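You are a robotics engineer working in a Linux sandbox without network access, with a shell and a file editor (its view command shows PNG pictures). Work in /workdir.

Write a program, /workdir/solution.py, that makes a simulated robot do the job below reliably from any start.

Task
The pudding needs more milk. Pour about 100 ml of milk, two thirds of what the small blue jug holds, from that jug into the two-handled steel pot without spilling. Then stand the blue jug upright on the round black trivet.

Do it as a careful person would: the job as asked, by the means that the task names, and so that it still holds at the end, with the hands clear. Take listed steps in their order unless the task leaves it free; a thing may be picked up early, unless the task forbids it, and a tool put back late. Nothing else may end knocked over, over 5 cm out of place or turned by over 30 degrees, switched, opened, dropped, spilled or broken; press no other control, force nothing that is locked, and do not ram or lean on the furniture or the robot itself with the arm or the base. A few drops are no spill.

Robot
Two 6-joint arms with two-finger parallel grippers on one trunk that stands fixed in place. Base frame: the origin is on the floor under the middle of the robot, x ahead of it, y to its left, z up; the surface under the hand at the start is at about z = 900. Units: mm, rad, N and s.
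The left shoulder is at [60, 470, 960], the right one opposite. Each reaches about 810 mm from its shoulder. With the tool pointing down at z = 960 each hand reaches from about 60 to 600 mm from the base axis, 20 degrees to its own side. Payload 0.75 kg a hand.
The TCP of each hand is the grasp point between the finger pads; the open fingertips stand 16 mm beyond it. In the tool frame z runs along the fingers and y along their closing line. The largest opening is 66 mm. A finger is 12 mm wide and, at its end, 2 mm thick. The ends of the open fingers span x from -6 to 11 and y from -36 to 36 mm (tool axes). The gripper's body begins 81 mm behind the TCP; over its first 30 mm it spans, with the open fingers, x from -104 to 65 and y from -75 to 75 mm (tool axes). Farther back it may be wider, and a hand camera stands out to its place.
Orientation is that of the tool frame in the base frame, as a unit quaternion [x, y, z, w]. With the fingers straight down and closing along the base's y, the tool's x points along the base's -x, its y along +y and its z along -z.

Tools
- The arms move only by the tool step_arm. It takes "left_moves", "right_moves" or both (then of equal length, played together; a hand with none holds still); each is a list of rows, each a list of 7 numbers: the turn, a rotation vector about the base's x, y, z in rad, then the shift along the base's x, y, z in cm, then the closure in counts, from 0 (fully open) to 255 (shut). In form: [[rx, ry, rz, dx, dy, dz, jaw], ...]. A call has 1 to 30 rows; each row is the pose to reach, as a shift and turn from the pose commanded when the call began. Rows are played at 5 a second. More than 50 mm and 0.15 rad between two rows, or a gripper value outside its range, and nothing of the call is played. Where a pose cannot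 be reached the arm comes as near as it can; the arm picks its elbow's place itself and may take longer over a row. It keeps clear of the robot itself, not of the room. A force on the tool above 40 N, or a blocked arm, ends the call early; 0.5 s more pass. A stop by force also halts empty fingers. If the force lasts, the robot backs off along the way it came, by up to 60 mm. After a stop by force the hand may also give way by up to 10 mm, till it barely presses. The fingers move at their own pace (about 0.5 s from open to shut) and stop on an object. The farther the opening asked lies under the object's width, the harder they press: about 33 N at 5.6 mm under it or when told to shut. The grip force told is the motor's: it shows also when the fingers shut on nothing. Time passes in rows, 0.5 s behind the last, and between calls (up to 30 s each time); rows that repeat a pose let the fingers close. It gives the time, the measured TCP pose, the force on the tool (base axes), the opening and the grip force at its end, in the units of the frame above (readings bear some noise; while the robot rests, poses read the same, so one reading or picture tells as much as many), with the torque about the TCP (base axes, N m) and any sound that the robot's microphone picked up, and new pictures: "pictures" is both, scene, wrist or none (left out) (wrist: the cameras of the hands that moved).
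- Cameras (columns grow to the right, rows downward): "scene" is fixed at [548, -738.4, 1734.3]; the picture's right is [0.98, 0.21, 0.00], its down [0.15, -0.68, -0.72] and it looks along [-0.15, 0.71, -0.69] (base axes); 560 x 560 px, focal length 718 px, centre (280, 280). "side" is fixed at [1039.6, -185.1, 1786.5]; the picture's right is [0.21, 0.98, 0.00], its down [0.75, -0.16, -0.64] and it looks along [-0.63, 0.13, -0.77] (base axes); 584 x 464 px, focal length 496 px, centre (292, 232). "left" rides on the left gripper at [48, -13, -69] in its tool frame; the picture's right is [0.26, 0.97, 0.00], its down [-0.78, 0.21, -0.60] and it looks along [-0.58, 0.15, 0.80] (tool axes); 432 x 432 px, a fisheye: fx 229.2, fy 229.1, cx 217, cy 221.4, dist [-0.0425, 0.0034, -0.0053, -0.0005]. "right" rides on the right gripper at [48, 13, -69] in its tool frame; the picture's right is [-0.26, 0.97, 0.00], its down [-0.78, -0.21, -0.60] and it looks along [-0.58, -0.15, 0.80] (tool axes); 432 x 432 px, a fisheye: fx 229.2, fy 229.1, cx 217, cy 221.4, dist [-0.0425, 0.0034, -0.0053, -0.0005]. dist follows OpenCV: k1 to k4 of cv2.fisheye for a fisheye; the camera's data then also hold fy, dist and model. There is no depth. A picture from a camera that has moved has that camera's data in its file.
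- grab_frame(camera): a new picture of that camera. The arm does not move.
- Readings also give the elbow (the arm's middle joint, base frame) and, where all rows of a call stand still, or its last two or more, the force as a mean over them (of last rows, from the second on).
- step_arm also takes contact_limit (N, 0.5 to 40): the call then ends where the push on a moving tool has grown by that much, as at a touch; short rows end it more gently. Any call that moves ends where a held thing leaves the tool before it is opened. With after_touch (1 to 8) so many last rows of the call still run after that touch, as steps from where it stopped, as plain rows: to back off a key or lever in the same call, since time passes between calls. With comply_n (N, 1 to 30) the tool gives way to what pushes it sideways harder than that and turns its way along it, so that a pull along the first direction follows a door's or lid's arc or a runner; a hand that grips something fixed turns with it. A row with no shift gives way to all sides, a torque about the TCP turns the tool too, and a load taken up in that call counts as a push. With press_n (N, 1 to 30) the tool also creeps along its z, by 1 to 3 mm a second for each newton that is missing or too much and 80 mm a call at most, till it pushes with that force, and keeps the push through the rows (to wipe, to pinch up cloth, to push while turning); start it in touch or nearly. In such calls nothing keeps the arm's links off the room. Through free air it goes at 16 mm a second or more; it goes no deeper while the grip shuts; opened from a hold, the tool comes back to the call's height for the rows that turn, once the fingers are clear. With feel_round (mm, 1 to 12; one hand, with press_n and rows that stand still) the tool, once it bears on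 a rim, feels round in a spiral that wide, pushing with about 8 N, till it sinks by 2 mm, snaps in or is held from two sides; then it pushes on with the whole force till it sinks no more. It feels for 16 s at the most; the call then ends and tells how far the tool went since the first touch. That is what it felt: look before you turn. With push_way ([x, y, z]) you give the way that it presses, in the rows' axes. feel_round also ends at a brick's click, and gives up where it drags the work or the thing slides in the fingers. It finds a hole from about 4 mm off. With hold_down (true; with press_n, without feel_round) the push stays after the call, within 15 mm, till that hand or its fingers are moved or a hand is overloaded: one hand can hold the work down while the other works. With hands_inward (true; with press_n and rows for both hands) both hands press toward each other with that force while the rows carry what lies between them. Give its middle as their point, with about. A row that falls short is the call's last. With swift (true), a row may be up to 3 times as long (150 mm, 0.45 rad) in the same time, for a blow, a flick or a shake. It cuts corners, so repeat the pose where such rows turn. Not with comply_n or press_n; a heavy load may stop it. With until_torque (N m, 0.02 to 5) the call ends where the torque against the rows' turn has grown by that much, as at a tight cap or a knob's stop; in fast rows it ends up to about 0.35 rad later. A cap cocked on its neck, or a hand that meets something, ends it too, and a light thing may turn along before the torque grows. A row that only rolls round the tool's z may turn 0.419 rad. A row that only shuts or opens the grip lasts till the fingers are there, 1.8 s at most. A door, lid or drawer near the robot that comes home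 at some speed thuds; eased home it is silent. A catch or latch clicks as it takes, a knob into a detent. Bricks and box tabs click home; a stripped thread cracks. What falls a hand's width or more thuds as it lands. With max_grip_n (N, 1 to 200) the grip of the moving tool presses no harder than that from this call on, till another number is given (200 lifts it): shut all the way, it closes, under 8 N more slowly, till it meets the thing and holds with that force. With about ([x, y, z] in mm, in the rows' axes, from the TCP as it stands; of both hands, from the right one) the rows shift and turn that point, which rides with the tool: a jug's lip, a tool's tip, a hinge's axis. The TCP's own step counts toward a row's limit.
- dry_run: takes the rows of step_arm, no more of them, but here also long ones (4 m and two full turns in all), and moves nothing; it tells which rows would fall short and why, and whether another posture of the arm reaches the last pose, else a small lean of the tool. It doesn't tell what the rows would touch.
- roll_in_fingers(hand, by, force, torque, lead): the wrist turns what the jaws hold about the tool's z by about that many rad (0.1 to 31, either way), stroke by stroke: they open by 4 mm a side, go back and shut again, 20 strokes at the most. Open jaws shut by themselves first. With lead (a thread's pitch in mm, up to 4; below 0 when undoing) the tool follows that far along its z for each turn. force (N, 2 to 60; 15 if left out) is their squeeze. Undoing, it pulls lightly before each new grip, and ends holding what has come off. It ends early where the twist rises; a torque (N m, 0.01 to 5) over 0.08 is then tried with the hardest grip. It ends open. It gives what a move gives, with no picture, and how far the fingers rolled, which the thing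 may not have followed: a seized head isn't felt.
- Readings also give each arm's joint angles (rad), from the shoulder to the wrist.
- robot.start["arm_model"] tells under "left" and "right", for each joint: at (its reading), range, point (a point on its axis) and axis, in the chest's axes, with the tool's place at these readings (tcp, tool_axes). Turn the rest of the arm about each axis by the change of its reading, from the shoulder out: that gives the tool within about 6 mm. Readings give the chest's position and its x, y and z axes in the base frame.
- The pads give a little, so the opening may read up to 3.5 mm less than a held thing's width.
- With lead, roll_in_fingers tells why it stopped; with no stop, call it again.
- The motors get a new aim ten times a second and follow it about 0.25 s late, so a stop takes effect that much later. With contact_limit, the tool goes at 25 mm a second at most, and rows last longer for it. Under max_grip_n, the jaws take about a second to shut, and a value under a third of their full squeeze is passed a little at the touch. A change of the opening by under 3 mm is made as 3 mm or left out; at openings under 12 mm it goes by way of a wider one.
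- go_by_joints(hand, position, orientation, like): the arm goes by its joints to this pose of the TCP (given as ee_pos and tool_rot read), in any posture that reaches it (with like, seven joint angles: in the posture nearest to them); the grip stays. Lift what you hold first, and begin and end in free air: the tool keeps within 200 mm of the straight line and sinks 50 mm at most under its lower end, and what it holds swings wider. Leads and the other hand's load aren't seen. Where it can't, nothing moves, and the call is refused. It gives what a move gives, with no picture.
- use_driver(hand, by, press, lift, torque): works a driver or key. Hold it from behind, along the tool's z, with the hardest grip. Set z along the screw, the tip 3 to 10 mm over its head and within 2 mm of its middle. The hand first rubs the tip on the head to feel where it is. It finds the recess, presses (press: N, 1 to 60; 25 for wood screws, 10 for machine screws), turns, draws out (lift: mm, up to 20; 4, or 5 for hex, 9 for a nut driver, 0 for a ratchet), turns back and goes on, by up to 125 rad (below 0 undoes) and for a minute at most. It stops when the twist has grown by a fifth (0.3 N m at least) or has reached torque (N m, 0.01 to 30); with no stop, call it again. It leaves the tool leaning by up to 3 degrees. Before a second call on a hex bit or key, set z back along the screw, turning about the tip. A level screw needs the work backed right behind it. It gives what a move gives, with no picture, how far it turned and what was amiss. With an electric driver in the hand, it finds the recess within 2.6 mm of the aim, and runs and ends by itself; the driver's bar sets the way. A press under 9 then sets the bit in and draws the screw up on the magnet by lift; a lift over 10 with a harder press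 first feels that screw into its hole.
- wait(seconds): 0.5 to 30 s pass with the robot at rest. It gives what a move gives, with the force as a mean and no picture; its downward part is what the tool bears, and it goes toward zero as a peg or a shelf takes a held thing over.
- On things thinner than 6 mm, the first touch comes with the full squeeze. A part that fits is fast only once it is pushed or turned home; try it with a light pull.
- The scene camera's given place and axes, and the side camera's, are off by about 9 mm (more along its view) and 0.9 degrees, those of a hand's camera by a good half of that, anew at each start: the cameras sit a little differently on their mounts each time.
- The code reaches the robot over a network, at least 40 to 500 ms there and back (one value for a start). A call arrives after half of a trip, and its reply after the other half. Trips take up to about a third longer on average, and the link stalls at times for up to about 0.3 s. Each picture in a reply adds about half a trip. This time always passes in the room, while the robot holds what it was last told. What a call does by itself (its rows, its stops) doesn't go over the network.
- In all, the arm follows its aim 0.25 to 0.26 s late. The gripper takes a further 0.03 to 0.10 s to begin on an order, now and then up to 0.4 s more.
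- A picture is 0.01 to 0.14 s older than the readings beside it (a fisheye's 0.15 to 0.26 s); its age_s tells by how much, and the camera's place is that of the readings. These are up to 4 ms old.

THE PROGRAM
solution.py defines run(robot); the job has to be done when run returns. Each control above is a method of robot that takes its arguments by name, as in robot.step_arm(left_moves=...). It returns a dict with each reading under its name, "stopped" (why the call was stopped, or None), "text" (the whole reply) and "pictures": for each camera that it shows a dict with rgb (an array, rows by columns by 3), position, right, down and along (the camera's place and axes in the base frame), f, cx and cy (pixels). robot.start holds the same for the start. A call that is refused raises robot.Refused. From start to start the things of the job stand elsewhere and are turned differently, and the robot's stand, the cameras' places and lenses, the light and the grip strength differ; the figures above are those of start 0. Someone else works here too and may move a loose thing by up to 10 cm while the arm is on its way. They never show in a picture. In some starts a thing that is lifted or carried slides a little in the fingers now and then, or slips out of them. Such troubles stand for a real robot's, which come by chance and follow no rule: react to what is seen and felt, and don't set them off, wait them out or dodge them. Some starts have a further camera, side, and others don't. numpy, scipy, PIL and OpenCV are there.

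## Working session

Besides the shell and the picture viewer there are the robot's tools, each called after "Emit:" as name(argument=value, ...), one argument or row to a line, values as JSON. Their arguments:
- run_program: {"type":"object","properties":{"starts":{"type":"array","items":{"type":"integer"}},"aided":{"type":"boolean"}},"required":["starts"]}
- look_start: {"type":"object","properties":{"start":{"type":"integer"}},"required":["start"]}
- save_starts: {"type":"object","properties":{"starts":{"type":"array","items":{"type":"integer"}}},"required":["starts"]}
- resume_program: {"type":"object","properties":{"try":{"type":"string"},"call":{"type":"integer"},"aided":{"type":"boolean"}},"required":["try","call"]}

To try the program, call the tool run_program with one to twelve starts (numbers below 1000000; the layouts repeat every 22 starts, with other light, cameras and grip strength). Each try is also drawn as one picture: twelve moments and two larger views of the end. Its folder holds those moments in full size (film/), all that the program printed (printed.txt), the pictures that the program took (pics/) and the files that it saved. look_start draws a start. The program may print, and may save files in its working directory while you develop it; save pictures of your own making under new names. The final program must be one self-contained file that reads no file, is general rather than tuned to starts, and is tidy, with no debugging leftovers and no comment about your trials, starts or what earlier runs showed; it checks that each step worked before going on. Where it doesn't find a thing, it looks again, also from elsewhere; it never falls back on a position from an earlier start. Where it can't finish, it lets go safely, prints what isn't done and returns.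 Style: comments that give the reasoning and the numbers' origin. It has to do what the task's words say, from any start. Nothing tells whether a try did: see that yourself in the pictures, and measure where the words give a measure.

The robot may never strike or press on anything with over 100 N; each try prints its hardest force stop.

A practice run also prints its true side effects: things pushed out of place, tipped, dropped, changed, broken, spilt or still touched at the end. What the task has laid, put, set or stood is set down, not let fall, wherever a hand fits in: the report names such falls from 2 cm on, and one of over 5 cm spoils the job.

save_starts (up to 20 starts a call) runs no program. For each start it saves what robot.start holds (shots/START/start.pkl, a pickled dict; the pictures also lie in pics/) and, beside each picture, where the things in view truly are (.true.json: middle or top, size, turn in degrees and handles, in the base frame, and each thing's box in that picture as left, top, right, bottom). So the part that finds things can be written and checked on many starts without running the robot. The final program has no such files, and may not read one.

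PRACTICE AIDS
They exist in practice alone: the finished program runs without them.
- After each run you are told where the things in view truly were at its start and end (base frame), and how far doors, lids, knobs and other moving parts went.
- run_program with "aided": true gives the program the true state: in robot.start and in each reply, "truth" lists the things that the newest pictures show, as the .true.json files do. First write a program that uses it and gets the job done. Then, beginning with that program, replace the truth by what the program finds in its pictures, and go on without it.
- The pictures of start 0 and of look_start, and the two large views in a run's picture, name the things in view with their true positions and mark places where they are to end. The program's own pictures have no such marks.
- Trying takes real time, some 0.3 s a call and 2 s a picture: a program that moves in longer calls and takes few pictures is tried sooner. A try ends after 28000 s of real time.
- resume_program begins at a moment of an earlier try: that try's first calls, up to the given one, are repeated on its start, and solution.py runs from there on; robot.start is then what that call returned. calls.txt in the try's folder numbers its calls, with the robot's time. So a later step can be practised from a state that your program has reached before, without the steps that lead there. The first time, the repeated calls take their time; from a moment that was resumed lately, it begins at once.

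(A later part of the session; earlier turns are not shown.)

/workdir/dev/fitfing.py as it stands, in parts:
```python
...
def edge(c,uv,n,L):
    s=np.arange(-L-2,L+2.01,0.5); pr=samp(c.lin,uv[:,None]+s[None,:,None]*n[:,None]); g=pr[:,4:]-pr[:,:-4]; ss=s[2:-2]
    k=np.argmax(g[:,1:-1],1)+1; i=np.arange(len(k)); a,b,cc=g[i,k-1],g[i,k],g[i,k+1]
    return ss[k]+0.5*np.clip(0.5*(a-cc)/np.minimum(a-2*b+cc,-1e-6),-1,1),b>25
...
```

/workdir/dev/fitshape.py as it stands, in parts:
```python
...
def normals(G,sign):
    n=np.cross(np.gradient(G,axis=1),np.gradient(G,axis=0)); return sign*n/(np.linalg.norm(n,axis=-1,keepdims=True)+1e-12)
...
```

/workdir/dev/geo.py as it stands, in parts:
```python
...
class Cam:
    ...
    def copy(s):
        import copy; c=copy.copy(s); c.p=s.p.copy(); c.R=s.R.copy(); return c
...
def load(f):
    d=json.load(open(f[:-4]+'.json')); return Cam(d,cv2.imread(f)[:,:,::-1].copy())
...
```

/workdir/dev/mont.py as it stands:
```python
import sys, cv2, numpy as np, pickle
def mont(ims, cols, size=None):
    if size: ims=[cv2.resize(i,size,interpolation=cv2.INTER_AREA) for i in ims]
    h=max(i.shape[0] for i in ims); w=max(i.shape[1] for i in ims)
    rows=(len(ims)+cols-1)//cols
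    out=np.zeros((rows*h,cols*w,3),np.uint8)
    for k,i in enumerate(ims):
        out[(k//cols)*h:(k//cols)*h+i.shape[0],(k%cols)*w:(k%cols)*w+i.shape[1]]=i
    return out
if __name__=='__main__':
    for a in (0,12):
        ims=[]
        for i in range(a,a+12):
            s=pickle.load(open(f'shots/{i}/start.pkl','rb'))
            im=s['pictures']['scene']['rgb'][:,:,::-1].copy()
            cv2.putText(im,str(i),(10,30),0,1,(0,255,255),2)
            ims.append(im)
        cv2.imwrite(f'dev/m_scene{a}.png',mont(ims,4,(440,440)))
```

```bash
cd /workdir; cat > dev/lib.py <<'E'
import copy

import cv2
import numpy as np
from scipy.interpolate import CubicSpline
from scipy.ndimage import map_coordinates
from scipy.spatial.transform import Rotation

inv, norm, rad = np.linalg.inv, np.linalg.norm, np.radians
UP = np.array([0., 0., 1.])
COUNTER = 900.


# ---------------------------------------------------------------- poses
def turn(v):
    return cv2.Rodrigues(np.asarray(v, float))[0]


def ry(a):
    c, s = np.cos(a), np.sin(a)
    return np.array([[c, 0, s], [0, 1, 0], [-s, 0, c]])


def rz(a):
    c, s = np.cos(a), np.sin(a)
    return np.array([[c, -s, 0], [s, c, 0], [0, 0, 1]])


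def frame(R=np.eye(3), p=(0, 0, 0)):
    M = np.eye(4)
    M[:3, :3], M[:3, 3] = R, p
    return M


def shifted(M, d):
    return frame(M[:3, :3], M[:3, 3] + d)


def apply(M, X):
    return np.asarray(X, float) @ M[:3, :3].T + M[:3, 3]


def rotvec(A, B):
    return Rotation.from_matrix(B[:3, :3] @ A[:3, :3].T).as_rotvec()


def blend(A, B, t):
    return frame(turn(t * rotvec(A, B)) @ A[:3, :3], (1 - t) * A[:3, 3] + t * B[:3, 3])


def heading(v):
    return np.arctan2(v[1], v[0])


def level(a):
    return np.array([np.cos(a), np.sin(a), 0.])


def wrap(a):
    return (a + np.pi) % (2 * np.pi) - np.pi


def unit(v):
    return v / norm(v, axis=-1, keepdims=True)


# ---------------------------------------------------------------- arm
UPPER, CRANK, FORE, HAND = np.hypot(300, 60), np.arctan2(60, 300), 300., 200.
SHOULDER = {'left': np.array([60., 470., 960.]), 'right': np.array([60., -470., 960.])}
SENSE = {'left': -1, 'right': 1}
LOW = np.array([-3.054, -1.815, 0.035, -3.054, -1.833, -3.054])
HIGH = np.array([3.054, 1.222, 3.107, 3.054, 2.199, 3.054])
STICK = np.array([3, 15, 6, 4.5, 5.5, 4]) * 1e-3


def forward(q, side='left'):
    s = SENSE[side]
    Z = rz(s * q[0])
    F = Z @ ry(q[1] + q[2])
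    R = F @ rz(s * q[3]) @ ry(q[4]) @ rz(s * q[5])
    return frame(R, SHOULDER[side] + UPPER * (Z @ ry(q[1] + CRANK))[:, 2] + FORE * F[:, 2] + HAND * R[:, 2])


def stretch(M, side='left'):
    return norm(M[:3, 3] - HAND * M[:3, 2] - SHOULDER[side])


def inverse(M, side='left'):
    s = SENSE[side]
    w = M[:3, 3] - HAND * M[:3, 2] - SHOULDER[side]
    d, line = min(norm(w), UPPER + FORE - 1e-3), np.arccos(w[2] / norm(w))
    upper = line - np.arccos(np.clip((UPPER ** 2 + d * d - FORE ** 2) / (2 * UPPER * d), -1, 1))
    fore = line + np.arccos(np.clip((FORE ** 2 + d * d - UPPER ** 2) / (2 * FORE * d), -1, 1))
    Q = (rz(heading(w)) @ ry(fore)).T @ M[:3, :3]
    return np.array([s * heading(w), upper - CRANK, fore - upper + CRANK, s * np.arctan2(Q[1, 2], Q[0, 2]),
                     np.arccos(np.clip(Q[2, 2], -1, 1)), s * np.arctan2(Q[2, 1], -Q[2, 0])])


class Arm:
    def __init__(self, robot, side):
        self.robot, self.side, self.reply, self.jaw = robot, side, robot.start, 0
        self.order = self.pose
        self.aim = self.joints
        self.way = np.zeros(6)

    @property
    def joints(self):
        return np.delete(self.reply[self.side + '_joint angles'], 2)

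    @property
    def pose(self):
        return forward(self.joints, self.side)

    @property
    def opening(self):
        return self.reply[self.side + '_gripper_width']

    def send(self, orders, hold=0, pictures='none', **options):
        orders = list(orders) + [orders[-1]] * hold
        while orders:
            batch, orders = orders[:30], orders[30:]
            rows = [[*rotvec(self.order, M), *(M[:3, 3] - self.order[:3, 3]) / 10, self.jaw] for M in batch]
            self.reply = self.robot.step_arm(**{self.side + '_moves': rows}, pictures='none' if orders else pictures,
                                             **options)
            if self.reply['stopped']:
                self.order, self.way = self.pose, np.zeros(6)
                return False
            self.order = batch[-1]
        return True

    def follow(self, path, **options):
        """path: joint targets, one per row."""
        q = self.joints
        lead = inverse(self.order, self.side) - q - STICK * self.way
        orders = []
        for nxt in path:
            moving = abs(nxt - q) > 1e-3
            self.way = np.where(moving, np.sign(nxt - q), self.way)
            q = np.where(moving, nxt, q)
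            orders.append(forward(nxt + lead + STICK * self.way, self.side))
        self.aim = path[-1]
        return self.send(orders, **options)

    def swing(self, M, step=30., twist=0.11, **options):
        q0, q1 = self.joints, inverse(M, self.side)
        fine = [forward(q0 + (q1 - q0) * t, self.side) for t in np.linspace(0, 1, 11)]
        n = 10 * max(max(norm(B[:3, 3] - A[:3, 3]) / step, norm(rotvec(A, B)) / twist) for A, B in zip(fine, fine[1:]))
        return self.follow([q0 + (q1 - q0) * t for t in np.linspace(0, 1, int(n) + 2)[1:]], **options)

    def slide(self, M, step=10., twist=0.05, **options):
        A = self.pose
        n = max(norm(M[:3, 3] - A[:3, 3]) / step, norm(rotvec(A, M)) / twist)
        return self.follow([inverse(blend(A, M, t), self.side) for t in np.linspace(0, 1, int(n) + 2)[1:]], **options)

    def settle(self, within=1.5, tries=3):
        for _ in range(tries):
            if norm(self.pose[:3, 3] - forward(self.aim, self.side)[:3, 3]) < within:
                break
            self.follow([self.aim], hold=1)

    def grip(self, jaw, rows=4, **options):
        self.jaw = jaw
        return self.send([self.order] * rows, **options)


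# ---------------------------------------------------------------- cameras
class View:
    def __init__(self, picture, pose=None):
        self.rgb = np.asarray(picture['rgb'])
        u, _, vt = np.linalg.svd(np.array([picture['right'], picture['down'], picture['along']], float).T)
        self.pose = frame(u @ vt, picture['position']) if pose is None else pose
        self.f = np.array([picture['f'], picture.get('fy', picture['f'])], float)
        self.c = np.array([picture['cx'], picture['cy']], float)
        self.k = np.r_[picture['dist'][::-1], 1.] if picture.get('model') == 'fisheye' else None
        self.soft = cv2.GaussianBlur(self.rgb.astype(np.float32), (0, 0), 0.7)
        self.blue = self.soft[..., 2] - self.soft[..., 0]
        self.free = np.ones(self.blue.shape, np.uint8)

    def at(self, pose):
        other = copy.copy(self)
        other.pose = pose
        return other

    @property
    def eye(self):
        return self.pose[:3, 3]

    def project(self, X):
        Q = (np.asarray(X, float) - self.eye) @ self.pose[:3, :3]
        if self.k is None:
            return Q[..., :2] / np.maximum(Q[..., 2:], 1.) * self.f + self.c
        r = np.hypot(Q[..., :1], Q[..., 1:2]) + 1e-9
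        t = np.arctan2(r, Q[..., 2:])
        return t * np.polyval(self.k, np.minimum(t, 1.3) ** 2) * Q[..., :2] / r * self.f + self.c

    def ray(self, uv):
        m = (np.asarray(uv, float) - self.c) / self.f
        r = norm(m, axis=-1, keepdims=True) + 1e-9
        if self.k is None:
            t = np.arctan(r)
        else:
            t = r
            for _ in range(8):
                t = r / np.polyval(self.k, np.minimum(t, 1.3) ** 2)
        return np.concatenate([np.sin(t) * m / r, np.cos(t)], -1) @ self.pose[:3, :3].T

    def on_plane(self, uv, z):
        d = self.ray(uv)
        return self.eye + d * (z - self.eye[2]) / np.minimum(d[..., 2:], -1e-6)


def sample(image, uv, order=1, **how):
    return map_coordinates(image, [uv[..., 1], uv[..., 0]], order=order, **(how or {'mode': 'nearest'}))


def steepest(image, uv, normal, reach):
    """Where along each normal the image falls fastest: offset in pixels and size of the fall."""
    s = np.arange(-reach - 1.5, reach + 1.51, 0.5)
    profile = sample(image, uv[:, None] + s[None, :, None] * normal[:, None])
    fall = profile[:, :-4] - profile[:, 4:]
    i, k = np.arange(len(uv)), np.argmax(fall[:, 1:-1], 1) + 1
    a, b, c = fall[i, k - 1], fall[i, k], fall[i, k + 1]
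    return s[2:-2][k] + 0.5 * np.clip(0.5 * (a - c) / np.minimum(a - 2 * b + c, -1e-6), -1, 1), b


def nominal_mount(side):
    s = -SENSE[side]
    u, _, vt = np.linalg.svd(np.array([[0.2562 * s, 0.9666, 0], [-0.7755, 0.2058 * s, -0.597],
                                       [-0.5772, 0.1527 * s, 0.8022]]).T)
    return frame(u @ vt, [47.8, -12.6 * s, -69.8])


FINGER_EDGES = np.array([[[7.76, 3.68, 16.43], [16.17, 21.76, -25.45]],
                         [[-26.0, 6.47, -43.95], [-5.09, 0.7, 13.54]],
                         [[-3.27, 0.1, 18.06], [3.44, 0, 20.37]]])


def finger_outline(view, opening):
    X, N = [], []
    for s in (1, -1):
        for (a, b), n in zip(FINGER_EDGES, (14, 22, 5)):
            P = (np.linspace(a, b, n) + [0, opening / 2, 0]) * [1, s, 1]
            t = unit(np.gradient(view.project(P), axis=0))
            X.append(P)
            N.append(s * np.stack([t[:, 1], -t[:, 0]], 1))
    return np.concatenate(X), np.concatenate(N)


def find_mount(pictures, side):
    bright = np.max([cv2.GaussianBlur(np.asarray(p['rgb'], np.float32).mean(2), (0, 0), 0.6) for p in pictures], 0)
    root = cv2.GaussianBlur(np.sqrt(bright + 4), (0, 0), 0.6)
    home = nominal_mount(side)
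    view = View(pictures[0], home)
    X, N = finger_outline(view, 66.)
    g = np.arange(-18, 18.1, 1.5)
    G = np.stack(np.meshgrid(g, g, g), -1).reshape(-1, 3)
    uv = view.project(X - G[:, None])
    out, inside = sample(root, uv + 4 * N), sample(root, uv - 4 * N)
    score = (np.clip(out - inside, -1, 3) - np.clip(inside - 9, 0, 2)).mean(1) - 0.001 * (G ** 2).sum(1)
    x = np.r_[0, 0, 0, G[score.argmax()]]
    mount = lambda x: frame(turn(x[:3]) @ home[:3, :3], home[:3, 3] + x[3:])
    prior = 1 / np.r_[[0.006] * 3, [5.] * 3] ** 2
    for reach in (6, 5, 4, 3, 2, 2, 2):
        X, N = finger_outline(view.at(mount(x)), 66.)
        uv = view.at(mount(x)).project(X)
        r, rise = steepest(-bright, uv, N, reach)
        J = np.stack([((view.at(mount(x + 1e-4 * e)).project(X) - uv) * N).sum(1) / 1e-4 for e in np.eye(6)], 1)
        w = 4 * (rise > 15) / (1 + (4 * r / reach) ** 2) ** 2
        x += np.linalg.solve(J.T @ (w[:, None] * J) + np.diag(prior), J.T @ (w * r) - prior * x)
    good = ((abs(r) < 0.7) & (rise > 15)).reshape(2, -1).mean(1)
    return mount(x), good.min()


def finger_mask(view, opening):
    """view in tool frame"""
    mask = np.ones(view.blue.shape, np.uint8)
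    corners = np.array([[-8, -1, 21], [10, -1, 21], [10, 6, 21], [-8, 6, 21],
                        [-29, -1, -44], [27, -1, -44], [22, 30, -44], [-29, 30, -44]], float)
    t = np.linspace(0, 1, 8)[:, None, None]
    P = (corners[:4] * t + corners[4:] * (1 - t)) + [0, opening / 2, 0]
    for s in (1, -1):
        uv = view.project(P * [1, s, 1]).astype(np.int32)
        for k in range(7):
            cv2.fillConvexPoly(mask, cv2.convexHull(uv[k:k + 2].reshape(-1, 2)), 0)
    return mask


# ---------------------------------------------------------------- the jug
PROFILE = CubicSpline([1, 6, 14, 22, 30, 38, 48, 58, 68, 78, 86, 93, 98.5],
                      [27.62, 29.31, 31.96, 34.44, 36.56, 37.12, 35.67, 33.46, 31.19, 29.39, 29.42, 30.39, 31.07],
                      bc_type='natural')
HANDLE = np.array([[-28.04, 77.85], [-38.62, 85.73], [-51.77, 86.69], [-65.12, 79.78], [-71.79, 65.57],
                   [-66.65, 49.17], [-50.89, 32.11], [-35.48, 29.3]])
WALL, GLAZE = 3., 78.


def rings(r, z, phi=np.linspace(-np.pi, np.pi, 73)):
    r, z = np.asarray(r, float)[:, None], np.asarray(z, float)[:, None]
    r = r + 8.51 * np.clip((z - 75) / 25, 0, 1) ** 0.81 * np.exp(-(phi / 0.34) ** 2)
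    return np.stack([r * np.cos(phi), r * np.sin(phi), z + 0 * phi], -1)


class JugShape:
    def __init__(self):
        z = np.linspace(1, 98.5, 27)
        r, a = PROFILE(z), np.linspace(0, np.pi, 5)[1:]
        inner = np.linspace(95, GLAZE, 5)
        self.body = rings(np.r_[r[0] - 4, r[0] - 1, r, r[-1] + WALL / 2 * (np.cos(a) - 1), PROFILE(inner) - WALL],
                          np.r_[0, 0.1, z, 98.5 + 1.5 * np.sin(a), inner])
        line, t = CubicSpline(np.arange(8), HANDLE, bc_type='natural'), np.linspace(0, 7, 24)
        n, a = unit(line(t, 1))[:, ::-1] * [1, -1], np.linspace(0, 2 * np.pi, 13)
        xz = line(t)[:, None] + 4.11 * np.cos(a)[None, :, None] * n[:, None]
        self.handle = np.stack([xz[..., 0], 6.22 * np.sin(a) + 0 * xz[..., 0], xz[..., 1]], -1)
        self.normals = [unit(np.cross(np.gradient(G, axis=1), np.gradient(G, axis=0))) for G in (self.body, self.handle)]
        self.normals[1] *= -np.sign(self.normals[1][13, 0, 0])

    def mask(self, view, zoom=2):
        """Blue pixels, for a view given in the jug's frame."""
        mask = np.zeros(np.array(view.blue.shape) * zoom, np.uint8)
        pixels = lambda G: np.round(((view.project(G) + 0.5) * zoom - 0.5).clip(-3000, 3000) * 16).astype(np.int32)
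        body = pixels(self.body)
        for uv in (body[:-7], pixels(self.handle)):
            for k in range(len(uv) - 1):
                cv2.fillConvexPoly(mask, cv2.convexHull(uv[k:k + 2].reshape(-1, 2)), 1, 8, 4)
        if view.eye[2] > 100:
            white = np.ones_like(mask)
            for uv in body[-8:]:
                white &= cv2.fillPoly(np.zeros_like(mask), [uv], 1, 8, 4)
            mask &= 1 - white
        return mask

    def outline(self, view):
        X, N = [self.body[-1]], [self.body[-1] - self.body[-2]]
        for G, n in zip((self.body, self.handle), self.normals):
            facing = ((G - view.eye) * n).sum(-1)
            for a, b in ((np.s_[:-1], np.s_[1:]), (np.s_[:, :-1], np.s_[:, 1:])):
                cut = facing[a] * facing[b] < 0
                t = (facing[a][cut] / (facing[a][cut] - facing[b][cut]))[:, None]
                X.append(G[a][cut] * (1 - t) + G[b][cut] * t)
                N.append(n[a][cut] * (1 - t) + n[b][cut] * t)
        X, N = np.concatenate(X), np.concatenate(N)
        uv = view.project(X)
        N = unit(view.project(X + 0.05 * N) - uv + 1e-12)
        along = np.gradient(uv[:73], axis=0)[:, ::-1] * [1, -1]
        N[:73] = unit(along) * np.sign((along * N[:73]).sum(1))[:, None]
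        mask = self.mask(view)
        seen = sample(view.free, uv, 0, cval=0) > 0
        for d, blue in ((-1.5, 1), (1.5, 0), (3, 0)):
            seen &= sample(mask, (uv + d * N) * 2 + 0.5, 0, cval=2) == blue
        return X[seen], uv[seen], N[seen]


JUG = JugShape()
JUG_MIDDLE = np.array([0., 0., 70.])


def nudge(J, x):
    R = turn(x[:3])
    return J @ frame(R, JUG_MIDDLE - R @ JUG_MIDDLE + x[3:])


def fit_jug(view, J, reaches=(14, 10, 8, 6, 4, 3, 2, 2), spread=(0.1, 0.1, 0.5, 30, 30, 30)):
    """Returns the refined pose and the share of the outline that lies on an edge."""
    x, prior = np.zeros(6), 1 / np.array(spread, float) ** 2
    local = lambda x: view.at(inv(nudge(J, x)) @ view.pose)
    for reach in reaches:
        X, uv, N = JUG.outline(local(x))
        if len(X) < 30:
            return J, 0.
        r, fall = steepest(view.blue, uv, N, reach)
        sharp = fall > max(4., 0.25 * np.percentile(fall, 70))
        D = np.stack([((local(x + 1e-4 * e).project(X) - uv) * N).sum(1) / 1e-4 for e in np.eye(6)], 1)
        w = sharp / (1 + (3 * r / reach) ** 2) ** 2 / (reach / 2) ** 2
        x += np.linalg.solve(D.T @ (w[:, None] * D) + np.diag(prior), D.T @ (w * r) - prior * x)
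    return nudge(J, x), np.mean(sharp & (abs(r) < 1))


def blue_mask(view):
    r, g, b = np.moveaxis(view.soft, -1, 0)
    return ((view.blue > 10) & (view.blue > 0.45 * b) & (b > 1.25 * g)).astype(np.uint8)
E
cat > dev/dbg.py <<'E'
import pickle, sys, glob
from lib import *
from mont import mont
np.set_printoptions(suppress=True,precision=2,linewidth=170)
def truth(r,name): return [t for t in r['truth'] if t['name']==name and 'centre' in t][0]
def true_jug(r):
    j=truth(r,'milk jug'); R=rz(np.radians(j['yaw']+180)); return frame(R,np.array([*j['centre'][:2],j['foot_top_z'][0]])+R[:,0]*18.4)
def show(M): return f"{M[:3,3]} {np.degrees(Rotation.from_matrix(M[:3,:3]).as_rotvec())}"
def overlay(view,J=None,z=2,gamma=0.7,pts=None):
    im=(255*(view.rgb[:,:,::-1]/255.)**gamma).astype('uint8'); im=cv2.resize(im,None,fx=z,fy=z,interpolation=cv2.INTER_CUBIC)
    if J is not None:
        _,uv,_=JUG.outline(view.at(inv(J)@view.pose))
        for u in uv: cv2.circle(im,tuple(np.round((u+.5)*z-.5).astype(int)),1 if z>1 else 0,(0,255,255),-1)
    if pts is not None:
        for u in np.asarray(pts).reshape(-1,2): cv2.circle(im,tuple(np.round((u+.5)*z-.5).astype(int)),1 if z>1 else 0,(0,0,255),-1)
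    return im
def out(ims,cols): cv2.imwrite('/workdir/dev/out.png',mont(ims,cols))
E
cat > dev/t1.py <<'E'
from dbg import *
import time
ims=[]
old=pickle.load(open('/workdir/dev/fing.pkl','rb'))[1]
for f in sorted(glob.glob('/workdir/runs/00[56]_start*/log.pkl')):
    L=pickle.load(open(f,'rb')); st=int(f.split('start')[1].split('/')[0])
    pics=[r['pictures']['left'] for r in L if 'left' in r.get('pictures',{}) and r['left_gripper_width']>65]
    t=time.time(); mount,g=find_mount(pics,'left'); 
    print(f[14:],len(pics),mount[:3,3]-nominal_mount('left')[:3,3],old[(st,'left')][3:],round(g,2),round(time.time()-t,2))
    for r in L:
        if r.get('tag')=='level':
            M=forward(np.delete(r['left_joint angles'],2)); v=View(r['pictures']['left'],mount); v.free=finger_mask(v,66); v=v.at(M@mount)
            J=true_jug(L[0]); m=JUG.mask(v.at(inv(J)@v.pose),1); b=blue_mask(v)
            n,lab,stt,ce=cv2.connectedComponentsWithStats(b); k=max(range(1,n),key=lambda k:((lab==k)&(m>0)).sum())
            a=v.ray(np.argwhere(m&v.free).mean(0)[::-1]); c=v.ray(ce[k]); R=turn(np.cross(a,c)); J0=frame(R,v.eye-R@v.eye)@J
            t=time.time(); J1,g=fit_jug(v,J0); print('   ',show(J1@inv(frame(J[:3,:3],[0,0,0]))), J1[:3,3]-J[:3,3],round(g,2),round(time.time()-t,2))
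            im=overlay(v,J1,1); im[v.free==0]//=2; im[v.free==0,2]+=40; ims.append(im)
out(ims[:12],4)
E
cd dev; python3 t1.py
```

```text
005_start0/log.pkl 4 [ 0.32 -2.42 10.  ] [ 0.31 -2.46  9.98] 0.98 0.21
    [385.07 105.34 895.44] [ 3.37 -1.56 -0.94] [ 9.52  9.41 -4.56] 0.81 0.02
    [384.16 103.88 895.47] [ 3.11 -1.48 -1.07] [ 8.61  7.95 -4.53] 0.77 0.02
005_start10/log.pkl 4 [-3.54 -0.14  5.62] [-3.46  0.05  5.44] 0.95 0.16
    [350.75 131.54 899.64] [-1.87 -0.17  2.39] [  1.   -12.06  -0.36] 0.82 0.02
    [350.25 131.07 899.83] [-1.91 -0.15  2.37] [  0.5  -12.53  -0.17] 0.75 0.02
005_start12/log.pkl 4 [ 2.11 -1.54  3.5 ] [ 2.09 -1.55  3.57] 0.85 0.15
    [364.97 158.7  896.26] [-4.55  4.83  5.43] [-10.75  -9.66  -3.74] 0.81 0.02
    [364.72 158.05 897.08] [-4.65  4.92  5.64] [-10.99 -10.31  -2.92] 0.8 0.02
005_start13/log.pkl 4 [3.25 1.47 8.76] [3.3  1.97 8.31] 0.76 0.15
    [425.14 184.22 896.42] [ 1.01 -1.18  1.93] [ 6.25  0.41 -3.58] 0.82 0.02
    [425.02 182.67 896.95] [ 0.9  -1.17  1.89] [ 6.14 -1.15 -3.05] 0.81 0.02
005_start18/log.pkl 4 [ 3.79 -0.26  1.91] [ 3.8  -0.4   2.02] 0.95 0.14
    [382.5  89.9 895.1] [ 1.49 -0.71 -6.47] [ 1.17  0.4  -4.9 ] 0.8 0.02
    [384.68  91.05 895.58] [ 1.74 -1.12 -6.16] [ 3.35  1.55 -4.42] 0.8 0.02
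005_start2/log.pkl 4 [6.17 0.55 3.81] [6.23 0.56 3.6 ] 0.95 0.16
    [336.75 -24.86 896.99] [-1.25  5.29  0.03] [-8.89  4.53 -3.01] 0.8 0.02
    [337.52 -24.76 896.45] [-1.08  5.25  0.23] [-8.13  4.63 -3.55] 0.78 0.02
005_start21/log.pkl 4 [-5.8   3.18 12.17] [-5.8   3.34 12.2 ] 0.95 0.15
    [340.55  84.65 898.88] [-0.61 -1.25  0.53] [ 3.63 -9.04 -1.12] 0.8 0.02
    [339.63  84.07 898.97] [-0.76 -1.18  0.45] [ 2.7  -9.62 -1.03] 0.73 0.02
005_start7/log.pkl 4 [1.1  2.81 6.88] [ -1.73   2.21 -11.51] 0.95 0.15
    [450.88 142.36 895.28] [0.24 0.58 1.32] [ 1.74  1.43 -4.72] 0.79 0.02
    [450.63 142.02 895.45] [0.27 0.68 1.4 ] [ 1.49  1.1  -4.55] 0.8 0.02
006_start11/log.pkl 3 [-4.55 -5.78  8.55] [-4.63 -5.74  8.64] 0.95 0.15
    [291.79  38.36 899.94] [-2.44  2.6   4.51] [-4.65 -8.86 -0.06] 0.77 0.02
006_start14/log.pkl 3 [-4.39 -1.73 14.72] [  1.4  -10.41  -9.56] 0.93 0.15
    [348.8  156.35 894.25] [ 2.86  0.04 -4.27] [ 5.72  9.05 -5.75] 0.79 0.02
006_start18/log.pkl 3 [ 3.83 -0.2   1.93] [ 3.8  -0.4   2.02] 0.95 0.15
    [384.32  89.94 895.55] [ 1.72 -1.3  -6.38] [ 2.99  0.44 -4.45] 0.79 0.02
006_start2/log.pkl 3 [6.14 0.57 3.74] [6.23 0.56 3.6 ] 0.95 0.15
    [337.43 -24.98 896.25] [-1.11  5.28  0.59] [-8.22  4.41 -3.75] 0.76 0.02
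006_start21/log.pkl 3 [-5.77  3.25 12.26] [-5.8   3.34 12.2 ] 0.93 0.15
    [340.18  84.08 899.78] [-0.8  -1.31  0.37] [ 3.25 -9.61 -0.22] 0.8 0.02
006_start8/log.pkl 3 [-5.54  2.44  9.71] [-5.59  2.38  9.65] 0.95 0.15
    [316.65 -31.12 895.99] [ 0.37 -1.44 -0.26] [ 3.28 -3.16 -4.01] 0.79 0.02
```

View /workdir/dev/out.png

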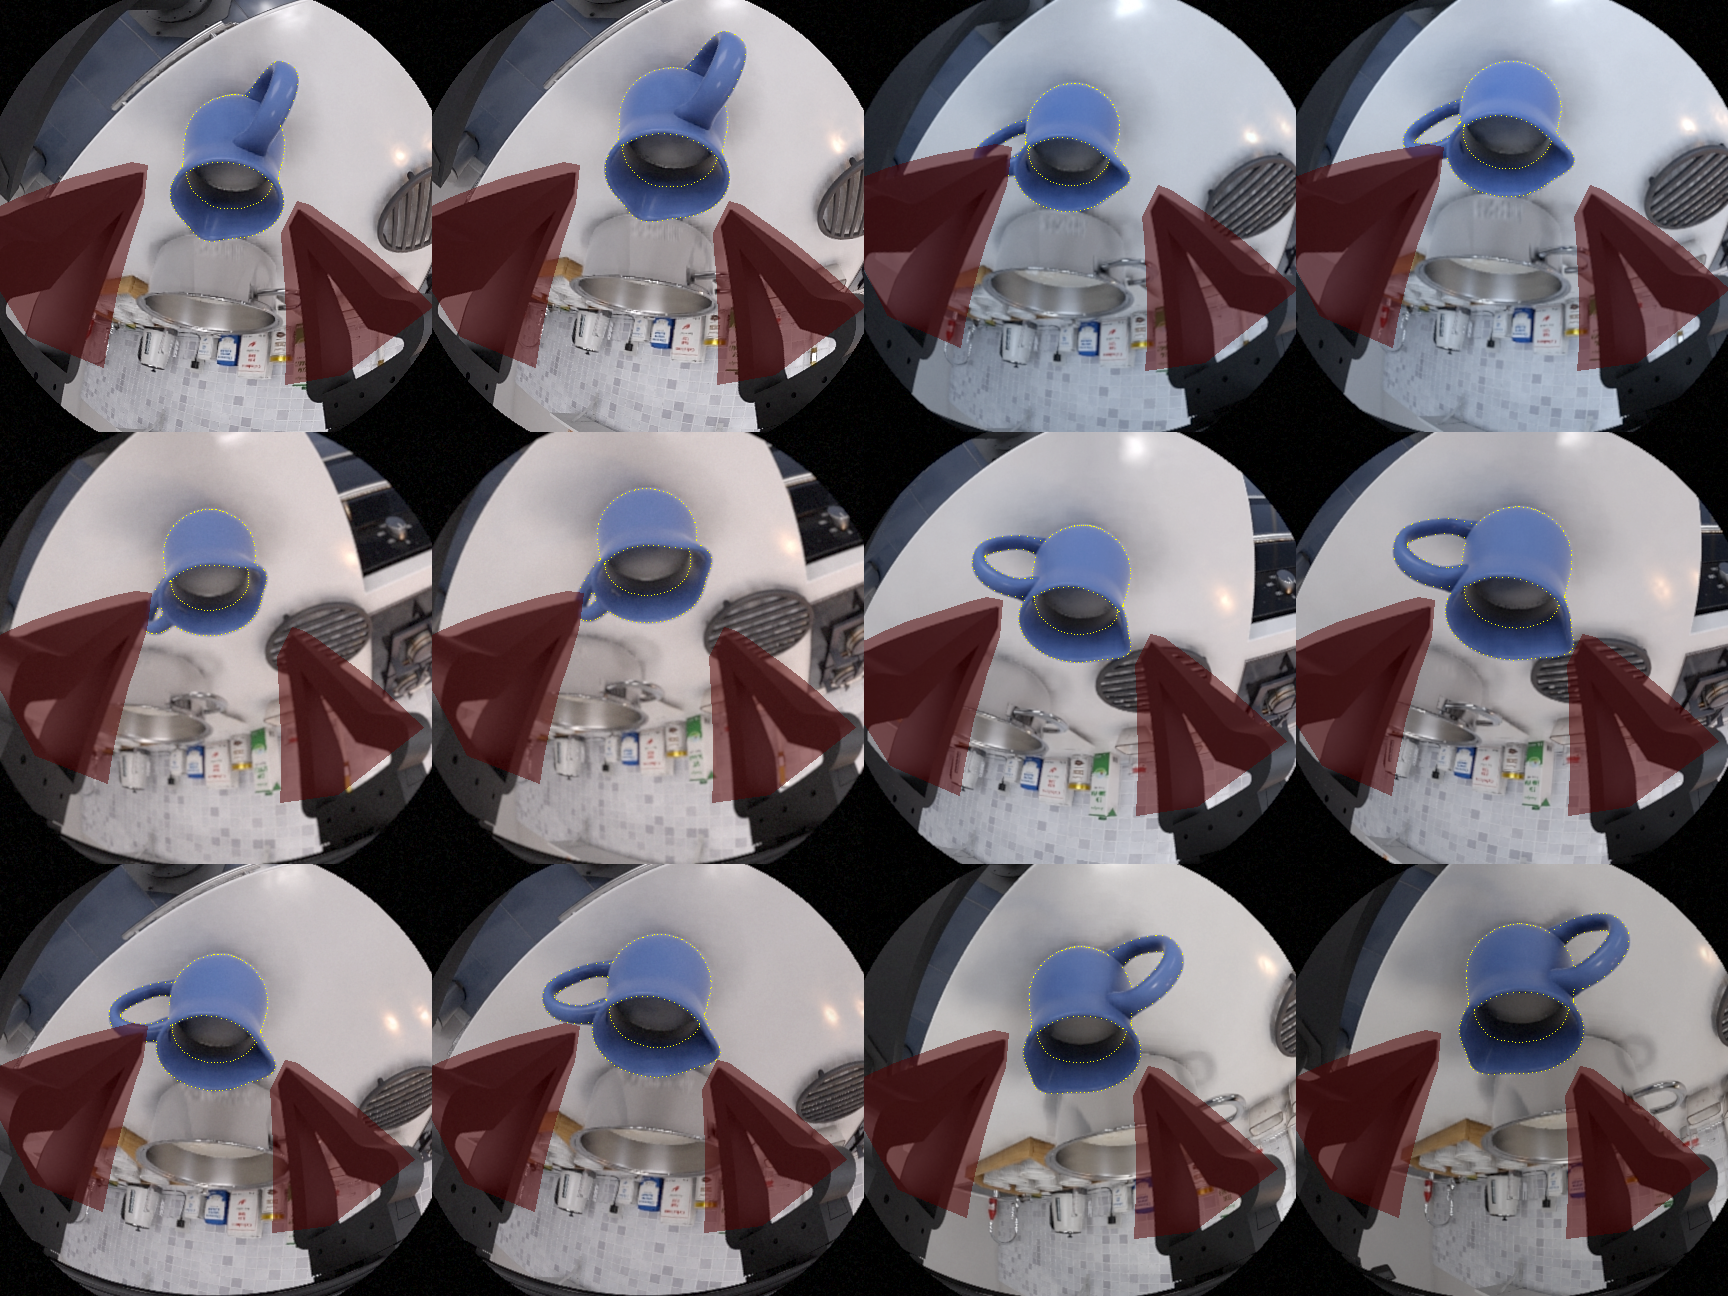

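```bash
cd /workdir/dev; python3 - <<'E'
import re
s=open('lib.py').read()
s=s.replace("""[[[7.76, 3.68, 16.43], [16.17, 21.76, -25.45]],
                         [[-26.0, 6.47, -43.95], [-5.09, 0.7, 13.54]],
                         [[-3.27, 0.1, 18.06], [3.44, 0, 20.37]]]""","""[[[7.76, 3.68, 12.43], [16.17, 21.76, -29.45]],
                         [[-26.0, 6.47, -47.95], [-5.09, 0.7, 9.54]],
                         [[-3.27, 0.1, 14.06], [3.44, 0, 16.37]]]""")
s=s.replace("""[[-8, -1, 21], [10, -1, 21], [10, 6, 21], [-8, 6, 21],
                        [-29, -1, -44], [27, -1, -44], [22, 30, -44], [-29, 30, -44]]""","""[[-7, -1, 17], [9, -1, 17], [9, 5, 17], [-7, 5, 17],
                        [-29, 3, -48], [27, 3, -48], [22, 30, -48], [-29, 30, -48]]""")
open('lib.py','w').write(s)
E
cat > t2.py <<'E'
from dbg import *
ims=[]
for f in sorted(glob.glob('/workdir/runs/00[56]_start*/log.pkl')):
    L=pickle.load(open(f,'rb')); st=int(f.split('start')[1].split('/')[0])
    pics=[r['pictures']['left'] for r in L if 'left' in r.get('pictures',{}) and r['left_gripper_width']>65]
    mount,g=find_mount(pics,'left'); 
    for r in [r for r in L if r.get('tag')=='level'][-1:]:
        M=forward(np.delete(r['left_joint angles'],2)); v=View(r['pictures']['left'],mount); v.free=finger_mask(v,66); v=v.at(M@mount)
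        J=true_jug(L[0]); m=JUG.mask(v.at(inv(J)@v.pose),1); b=blue_mask(v)
        n,lab,stt,ce=cv2.connectedComponentsWithStats(b); k=max(range(1,n),key=lambda k:((lab==k)&(m>0)).sum())
        a=v.ray(np.argwhere(m&v.free).mean(0)[::-1]); c=v.ray(ce[k]); R=turn(np.cross(a,c)); J0=frame(R,v.eye-R@v.eye)@J
        J1,g=fit_jug(v,J0); w=v.at(inv(J1)@v.pose); ph=heading(-w.eye)+np.linspace(-1.2,1.2,120); z=np.arange(99,20,-0.5)
        uv=w.project(rings(PROFILE(z)-WALL,z,wrap(ph))); im=cv2.remap(v.soft,*np.moveaxis(uv.astype(np.float32),-1,0),cv2.INTER_LINEAR)
        bl=(im[:,30:90,2]-im[:,30:90,0]).mean(1); gr=im[:,40:80].mean((1,2)); 
        d=np.gradient(bl); k1=np.argmin(d*(z>66)*(z<90)); d=np.gradient(gr); k2=np.argmax(d*(z<68)*(z>40))
        print(f[14:27],'glaze',z[k1],'milk',z[k2],'gray',gr[k2-6].round(),gr[k2+6].round(),w.eye)
        im=cv2.resize((255*(im[:,:,::-1]/255)**0.6).astype('uint8'),None,fx=2,fy=2)
        for zz in range(30,100,10): cv2.putText(im,str(zz),(0,int((99-zz)*4)+4),0,0.4,(0,255,255),1)
        ims.append(im)
out(ims,7)
E
python3 t2.py
```

```text
005_start0/lo glaze 75.5 milk 55.5 gray 9.0 48.0 [-77.09 -25.83 177.68]
005_start10/l glaze 80.0 milk 56.0 gray 15.0 37.0 [ 18.56  80.98 192.44]
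005_start12/l glaze 79.0 milk 56.5 gray 19.0 66.0 [ 54.26  67.05 192.47]
005_start13/l glaze 78.0 milk 56.0 gray 8.0 32.0 [-28.93  78.11 173.9 ]
005_start18/l glaze 78.5 milk 55.5 gray 8.0 29.0 [ -2.31  85.2  184.21]
005_start2/lo glaze 78.5 milk 55.0 gray 4.0 22.0 [-60.13 -57.59 176.8 ]
005_start21/l glaze 80.5 milk 56.0 gray 9.0 24.0 [ 72.29  30.81 187.43]
005_start7/lo glaze 80.0 milk 56.0 gray 9.0 41.0 [ 26.24  76.62 182.24]
006_start11/l glaze 85.5 milk 55.5 gray 12.0 52.0 [ 78.    44.47 177.99]
006_start14/l glaze 80.5 milk 56.0 gray 6.0 43.0 [ 55.44  71.06 177.1 ]
006_start18/l glaze 81.5 milk 55.5 gray 9.0 52.0 [  1.74  99.65 185.86]
006_start2/lo glaze 77.5 milk 55.5 gray 6.0 58.0 [-73.17 -62.87 169.33]
006_start21/l glaze 86.0 milk 56.0 gray 9.0 43.0 [ 83.6   35.07 181.6 ]
006_start8/lo glaze 82.0 milk 55.5 gray 4.0 24.0 [-49.47  70.94 176.65]
```

View /workdir/dev/out.png

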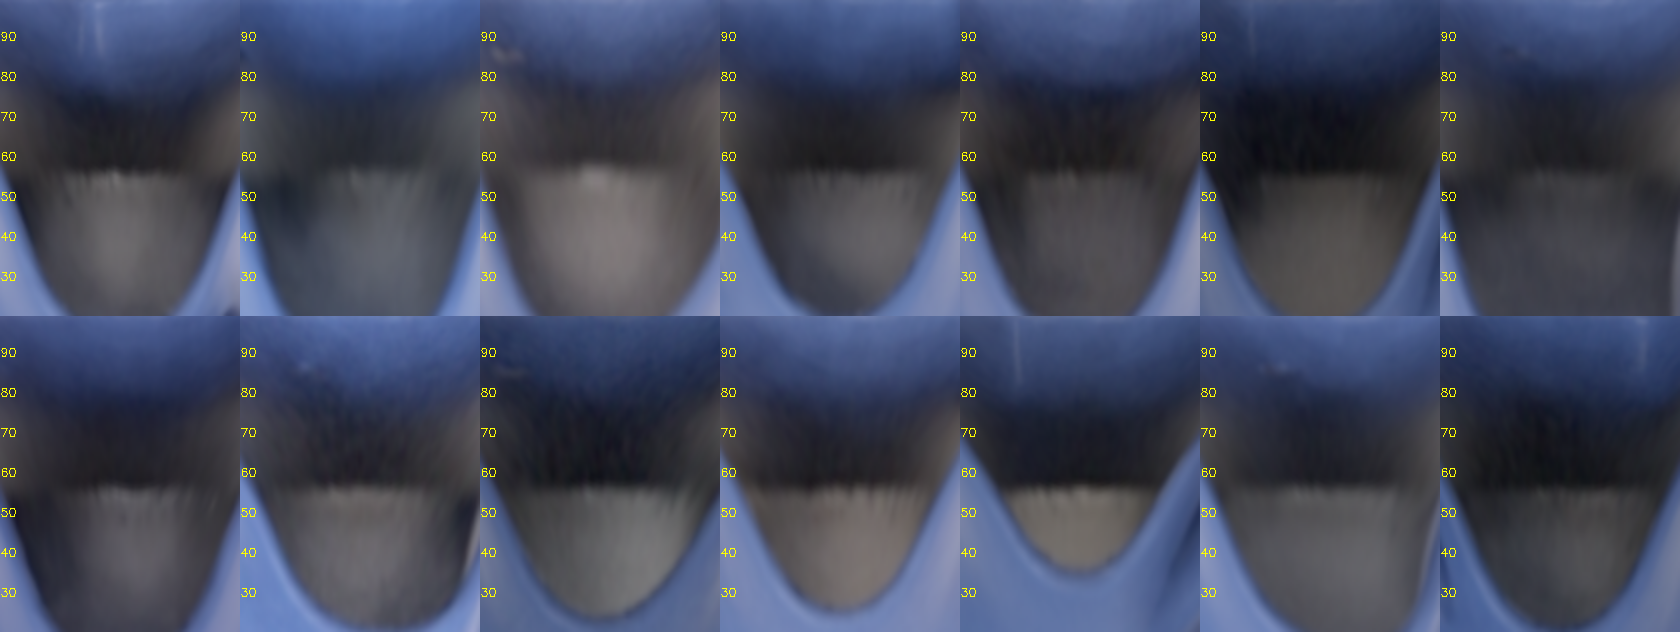

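```bash
cd /workdir/dev; python3 - <<'E'
s=open('lib.py').read()
s=s.replace("X, N = [self.body[-1]], [self.body[-1] - self.body[-2]]","X, N = [], []")
s=s.replace("""        along = np.gradient(uv[:73], axis=0)[:, ::-1] * [1, -1]
        N[:73] = unit(along) * np.sign((along * N[:73]).sum(1))[:, None]
""","")
open('lib.py','w').write(s)
E
cat >> dbg.py <<'E'
class Spy:
    """logs every call and reply"""
    def __init__(s,robot):
        s._r=robot; s.start=robot.start; s.Refused=robot.Refused; s.log=[('start',{},robot.start)]; s.f=open('log.txt','a')
    def __getattr__(s,n):
        def call(*a,**k):
            r=getattr(s._r,n)(*a,**k); s.log.append((n,k,r)); return r
        return call
    def say(s,*a): print(len(s.log)-1,*a,file=s.f,flush=True)
    def save(s): pickle.dump(s.log,open('log.pkl','wb'))
def look_at(campos,target,up,side='left'):
    m=nominal_mount(side); a=unit(np.array(target,float)-campos)
    def fr(a,u): u=unit(u-a*(a@u)); return np.array([a,u,np.cross(a,u)]).T
    R=fr(a,np.array(up,float))@fr(m[:3,2],np.array([-1.,0,0])).T
    return frame(R,campos-R@m[:3,3])
def grasp(beta,z=84.,x=0.):
    return frame(ry(beta)@np.diag([1.,-1,-1]),[x,0,z])
def hand_view(arm,mount):
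    pic=arm.robot.grab_frame(camera=arm.side)['pictures'][arm.side]
    v=View(pic,mount); v.free=finger_mask(v,arm.opening); v.pic=pic; return v.at(arm.pose@mount)
def refind(v,J):
    m=JUG.mask(v.at(inv(J)@v.pose),1); b=blue_mask(v)
    n,lab,stt,ce=cv2.connectedComponentsWithStats(b); k=max(range(1,n),key=lambda k:((lab==k)&(m>0)).sum())
    a=v.ray(np.argwhere(m&v.free).mean(0)[::-1]); c=v.ray(ce[k]); R=turn(np.cross(a,c)); return fit_jug(v,frame(R,v.eye-R@v.eye)@J)
E
cat > ../solution.py <<'E'
import sys; sys.path.insert(0,'/workdir/dev')
from dbg import *
def run(robot):
    robot=Spy(robot)
    try: go(robot)
    finally: robot.save()
def go(robot):
    say=robot.say
    L=Arm(robot,'left'); R=Arm(robot,'right'); J=true_jug(robot.start); pot=np.array(truth(robot.start,'steel pot')['centre']); triv=np.array(truth(robot.start,'trivet')['centre'])
    G=grasp(rad(20)); mount=nominal_mount('left')
    pics=[robot.start['pictures']['left']]
    for off in ([40,0,130],[30,0,75]):
        L.swing(J@shifted(G,off),hold=1); L.settle(); v=hand_view(L,mount); pics.append(v.pic)
    mount,g=find_mount(pics,'left'); say('mount',mount[:3,3]-nominal_mount('left')[:3,3],g)
    v=v.at(L.pose@mount); J,g=refind(v,J); say('jug',show(J),g)
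    for k in range(3):
        L.slide(J@shifted(G,[25,0,42]),hold=1); L.settle(0.8); v=hand_view(L,mount); J,g=fit_jug(v,J); say('hover',show(inv(J)@L.pose@inv(frame(G[:3,:3]))),g)
    for off in ([20,0,22],[0,0,0]):
        L.slide(J@shifted(G,off),step=5,hold=1); L.settle(0.8); v=hand_view(L,mount); J,g=fit_jug(v,J); say('in',show(inv(J)@L.pose@inv(frame(G[:3,:3]))),g,L.reply['left_contact_force'])
    L.grip(255); v=hand_view(L,mount); J,g=fit_jug(v,J); say('shut',show(inv(J)@L.pose@inv(frame(G[:3,:3]))),g,L.opening,L.reply['left_finger_force'])
    H=inv(L.pose)@J
    def check(tag):
        nonlocal H
        v=hand_view(L,mount); J1,g=fit_jug(v,L.pose@H); H=inv(L.pose)@J1
        say(tag,'hand in jug',show(inv(H)@inv(frame(G[:3,:3]))),round(g,2),L.opening,'read jug',J1[:3,3],round(np.degrees(np.arccos(J1[2,2])),1),L.reply['time_s'],[t for t in robot.log[-1][2].get('truth',[]) if t['name']=='milk jug'])
    L.slide(shifted(L.pose,[0,0,30]),step=5,hold=1); check('lift')
    L.slide(shifted(L.pose,[0,0,100]),hold=1); check('high')
    az=heading(SHOULDER['left']-pot); lip=pot*[1,1,0]+level(az)*15+[0,0,1055]
    def at(t,lip): Q=rz(az)@ry(rad(t)); return frame(Q,lip-Q@[37,0,100])
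    R.swing(look_at(lip+level(az+1.57)*200+[0,0,60],lip-[0,0,20],UP,'right'))
    L.swing(at(15,lip+level(az)*130+[0,0,75])@inv(H),step=15,twist=0.06,hold=1); check('turned')
    L.slide(at(38,lip+[0,0,30])@inv(H),step=8,twist=0.03,hold=1); L.settle(); check('over')
    for t in (42,46,50,54,58,62,66,70):
        L.slide(at(t,lip+[0,0,max(0,(54-t)*2)])@inv(H),twist=0.015,hold=2); check(f't{t}'); robot.grab_frame(camera='right')
        say(L.reply['text'][-300:])
    L.slide(at(35,lip+[0,0,40])@inv(H),twist=0.05,hold=1); check('back')
    L.slide(at(0,lip+level(az)*130+[0,0,75])@inv(H),hold=1); check('upright'); robot.grab_frame(camera='right')
    P=frame(rz(heading(SHOULDER['left']-triv)),[*triv[:2],918])
    L.swing(shifted(P,[0,0,110])@inv(H),step=15,twist=0.06); L.slide(shifted(P,[0,0,25])@inv(H),hold=1); L.settle(); check('above')
    for z in (15,10,5,0,-5,-10):
        L.slide(shifted(P,[0,0,z])@inv(H),hold=2); say(z,(L.pose@H)[:3,3],L.reply['left_contact_force'],L.reply.get('left_mean force'))
    check('down'); L.grip(0); J=L.pose@H
    L.slide(L.pose@frame(p=[0,0,-60]),step=5); L.slide(shifted(L.pose,[0,0,60])); hand_view(L,mount)
E
```

```text
(no output)
```

Emit:
run_program(
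  starts=[15],
  aided=true,
)

```text
start 15: the program crashed; ended at 101 s after 75 calls; force stops 0; side effects: cream jug is still touched; cream jug does not stay where it was left; picture: runs/007_start15/film.png
truly, at the start (base frame, mm): milk jug middle [370.0, 233.0, 950.0], turned -103.0 degrees; steel pot middle [530.0, -20.0, 951.0], turned -90.0 degrees; trivet top [598.0, 275.0, 918.0], turned 97.0 degrees; ramekin middle [597.0, -475.0, 932.0], turned -53.0 degrees; ramekin middle [597.0, -345.0, 932.0], turned -90.0 degrees; ramekin middle [597.0, -605.0, 932.0], turned -16.0 degrees; wooden tray middle [662.0, -475.0, 931.0], turned -90.0 degrees; trivet middle [598.0, 275.0, 909.0], turned 97.0 degrees
truly, at the end (base frame, mm): milk jug middle [573.0, -70.0, 1044.0], turned -52.0 degrees; steel pot middle [530.0, -20.0, 951.0], turned -90.0 degrees; trivet top [598.0, 275.0, 918.0], turned 97.0 degrees; kitchen scale tare button middle [701.0, -113.0, 919.0], slid to -0.0 (shut 0.0, open 2.0); kitchen scale middle [785.0, -55.0, 909.0], turned -88.0 degrees; ramekin middle [597.0, -345.0, 932.0], turned -90.0 degrees; trivet middle [598.0, 275.0, 909.0], turned 97.0 degrees; cocoa bowl middle [805.0, 170.0, 924.0], turned -85.0 degrees; ramekin middle [727.0, -345.0, 932.0], turned 21.0 degrees; ramekin middle [597.0, -475.0, 932.0], turned -53.0 degrees; flour bowl middle [790.0, 285.0, 924.0], turned -84.0 degrees
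truly, parts that move: top baking drawer unit drawer slides from 0 (shut) to 470 (open) mm: 0 at the start, 0 to 0 on the way, 0 at the end; oven temperature dial turns from 0 (shut) to 260 (open) degrees: 0 at the start, 0 to 0 on the way, 0 at the end; front right knob turns from 0 (shut) to 160 (open) degrees: 0 at the start, 0 to 0 on the way, 0 at the end; second baking drawer unit drawer slides from 0 (shut) to 470 (open) mm: 0 at the start, 0 to 0 on the way, 0 at the end; kitchen scale tare button slides from 0 (shut) to 2 (open) mm: -0 at the start, -0 to -0 on the way, -0 at the end
Traceback (most recent call last):
  File "solution.py", line 5, in run
    try: go(robot)
         ~~^^^^^^^
  File "solution.py", line 36, in go
    L.slide(at(35,lip+[0,0,40])@inv(H),twist=0.05,hold=1); check('back')
    ~~~~~~~^^^^^^^^^^^^^^^^^^^^^^^^^^^^^^^^^^^^^^^^^^^^^^
  File "/workdir/dev/lib.py", line 153, in slide
    return self.follow([inverse(blend(A, M, t), self.side) for t in np.linspace(0, 1, int(n) + 2)[1:]], **options)
           ~~~~~~~~~~~^^^^^^^^^^^^^^^^^^^^^^^^^^^^^^^^^^^^^^^^^^^^^^^^^^^^^^^^^^^^^^^^^^^^^^^^^^^^^^^^^^^^^^^^^^^^
  File "/workdir/dev/lib.py", line 142, in follow
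    return self.send(orders, **options)
           ~~~~~~~~~^^^^^^^^^^^^^^^^^^^
  File "/workdir/dev/lib.py", line 123, in send
    self.reply = self.robot.step_arm(**{self.side + '_moves': rows}, pictures='none' if orders else pictures,
                 ~~~~~~~~~~~~~~~~~~~^^^^^^^^^^^^^^^^^^^^^^^^^^^^^^^^^^^^^^^^^^^^^^^^^^^^^^^^^^^^^^^^^^^^^^^^^
  File "/workdir/dev/dbg.py", line 24, in call
    r=getattr(s._r,n)(*a,**k); s.log.append((n,k,r)); return r
Refused: row 6 steps farther than a row can; nothing moved
```

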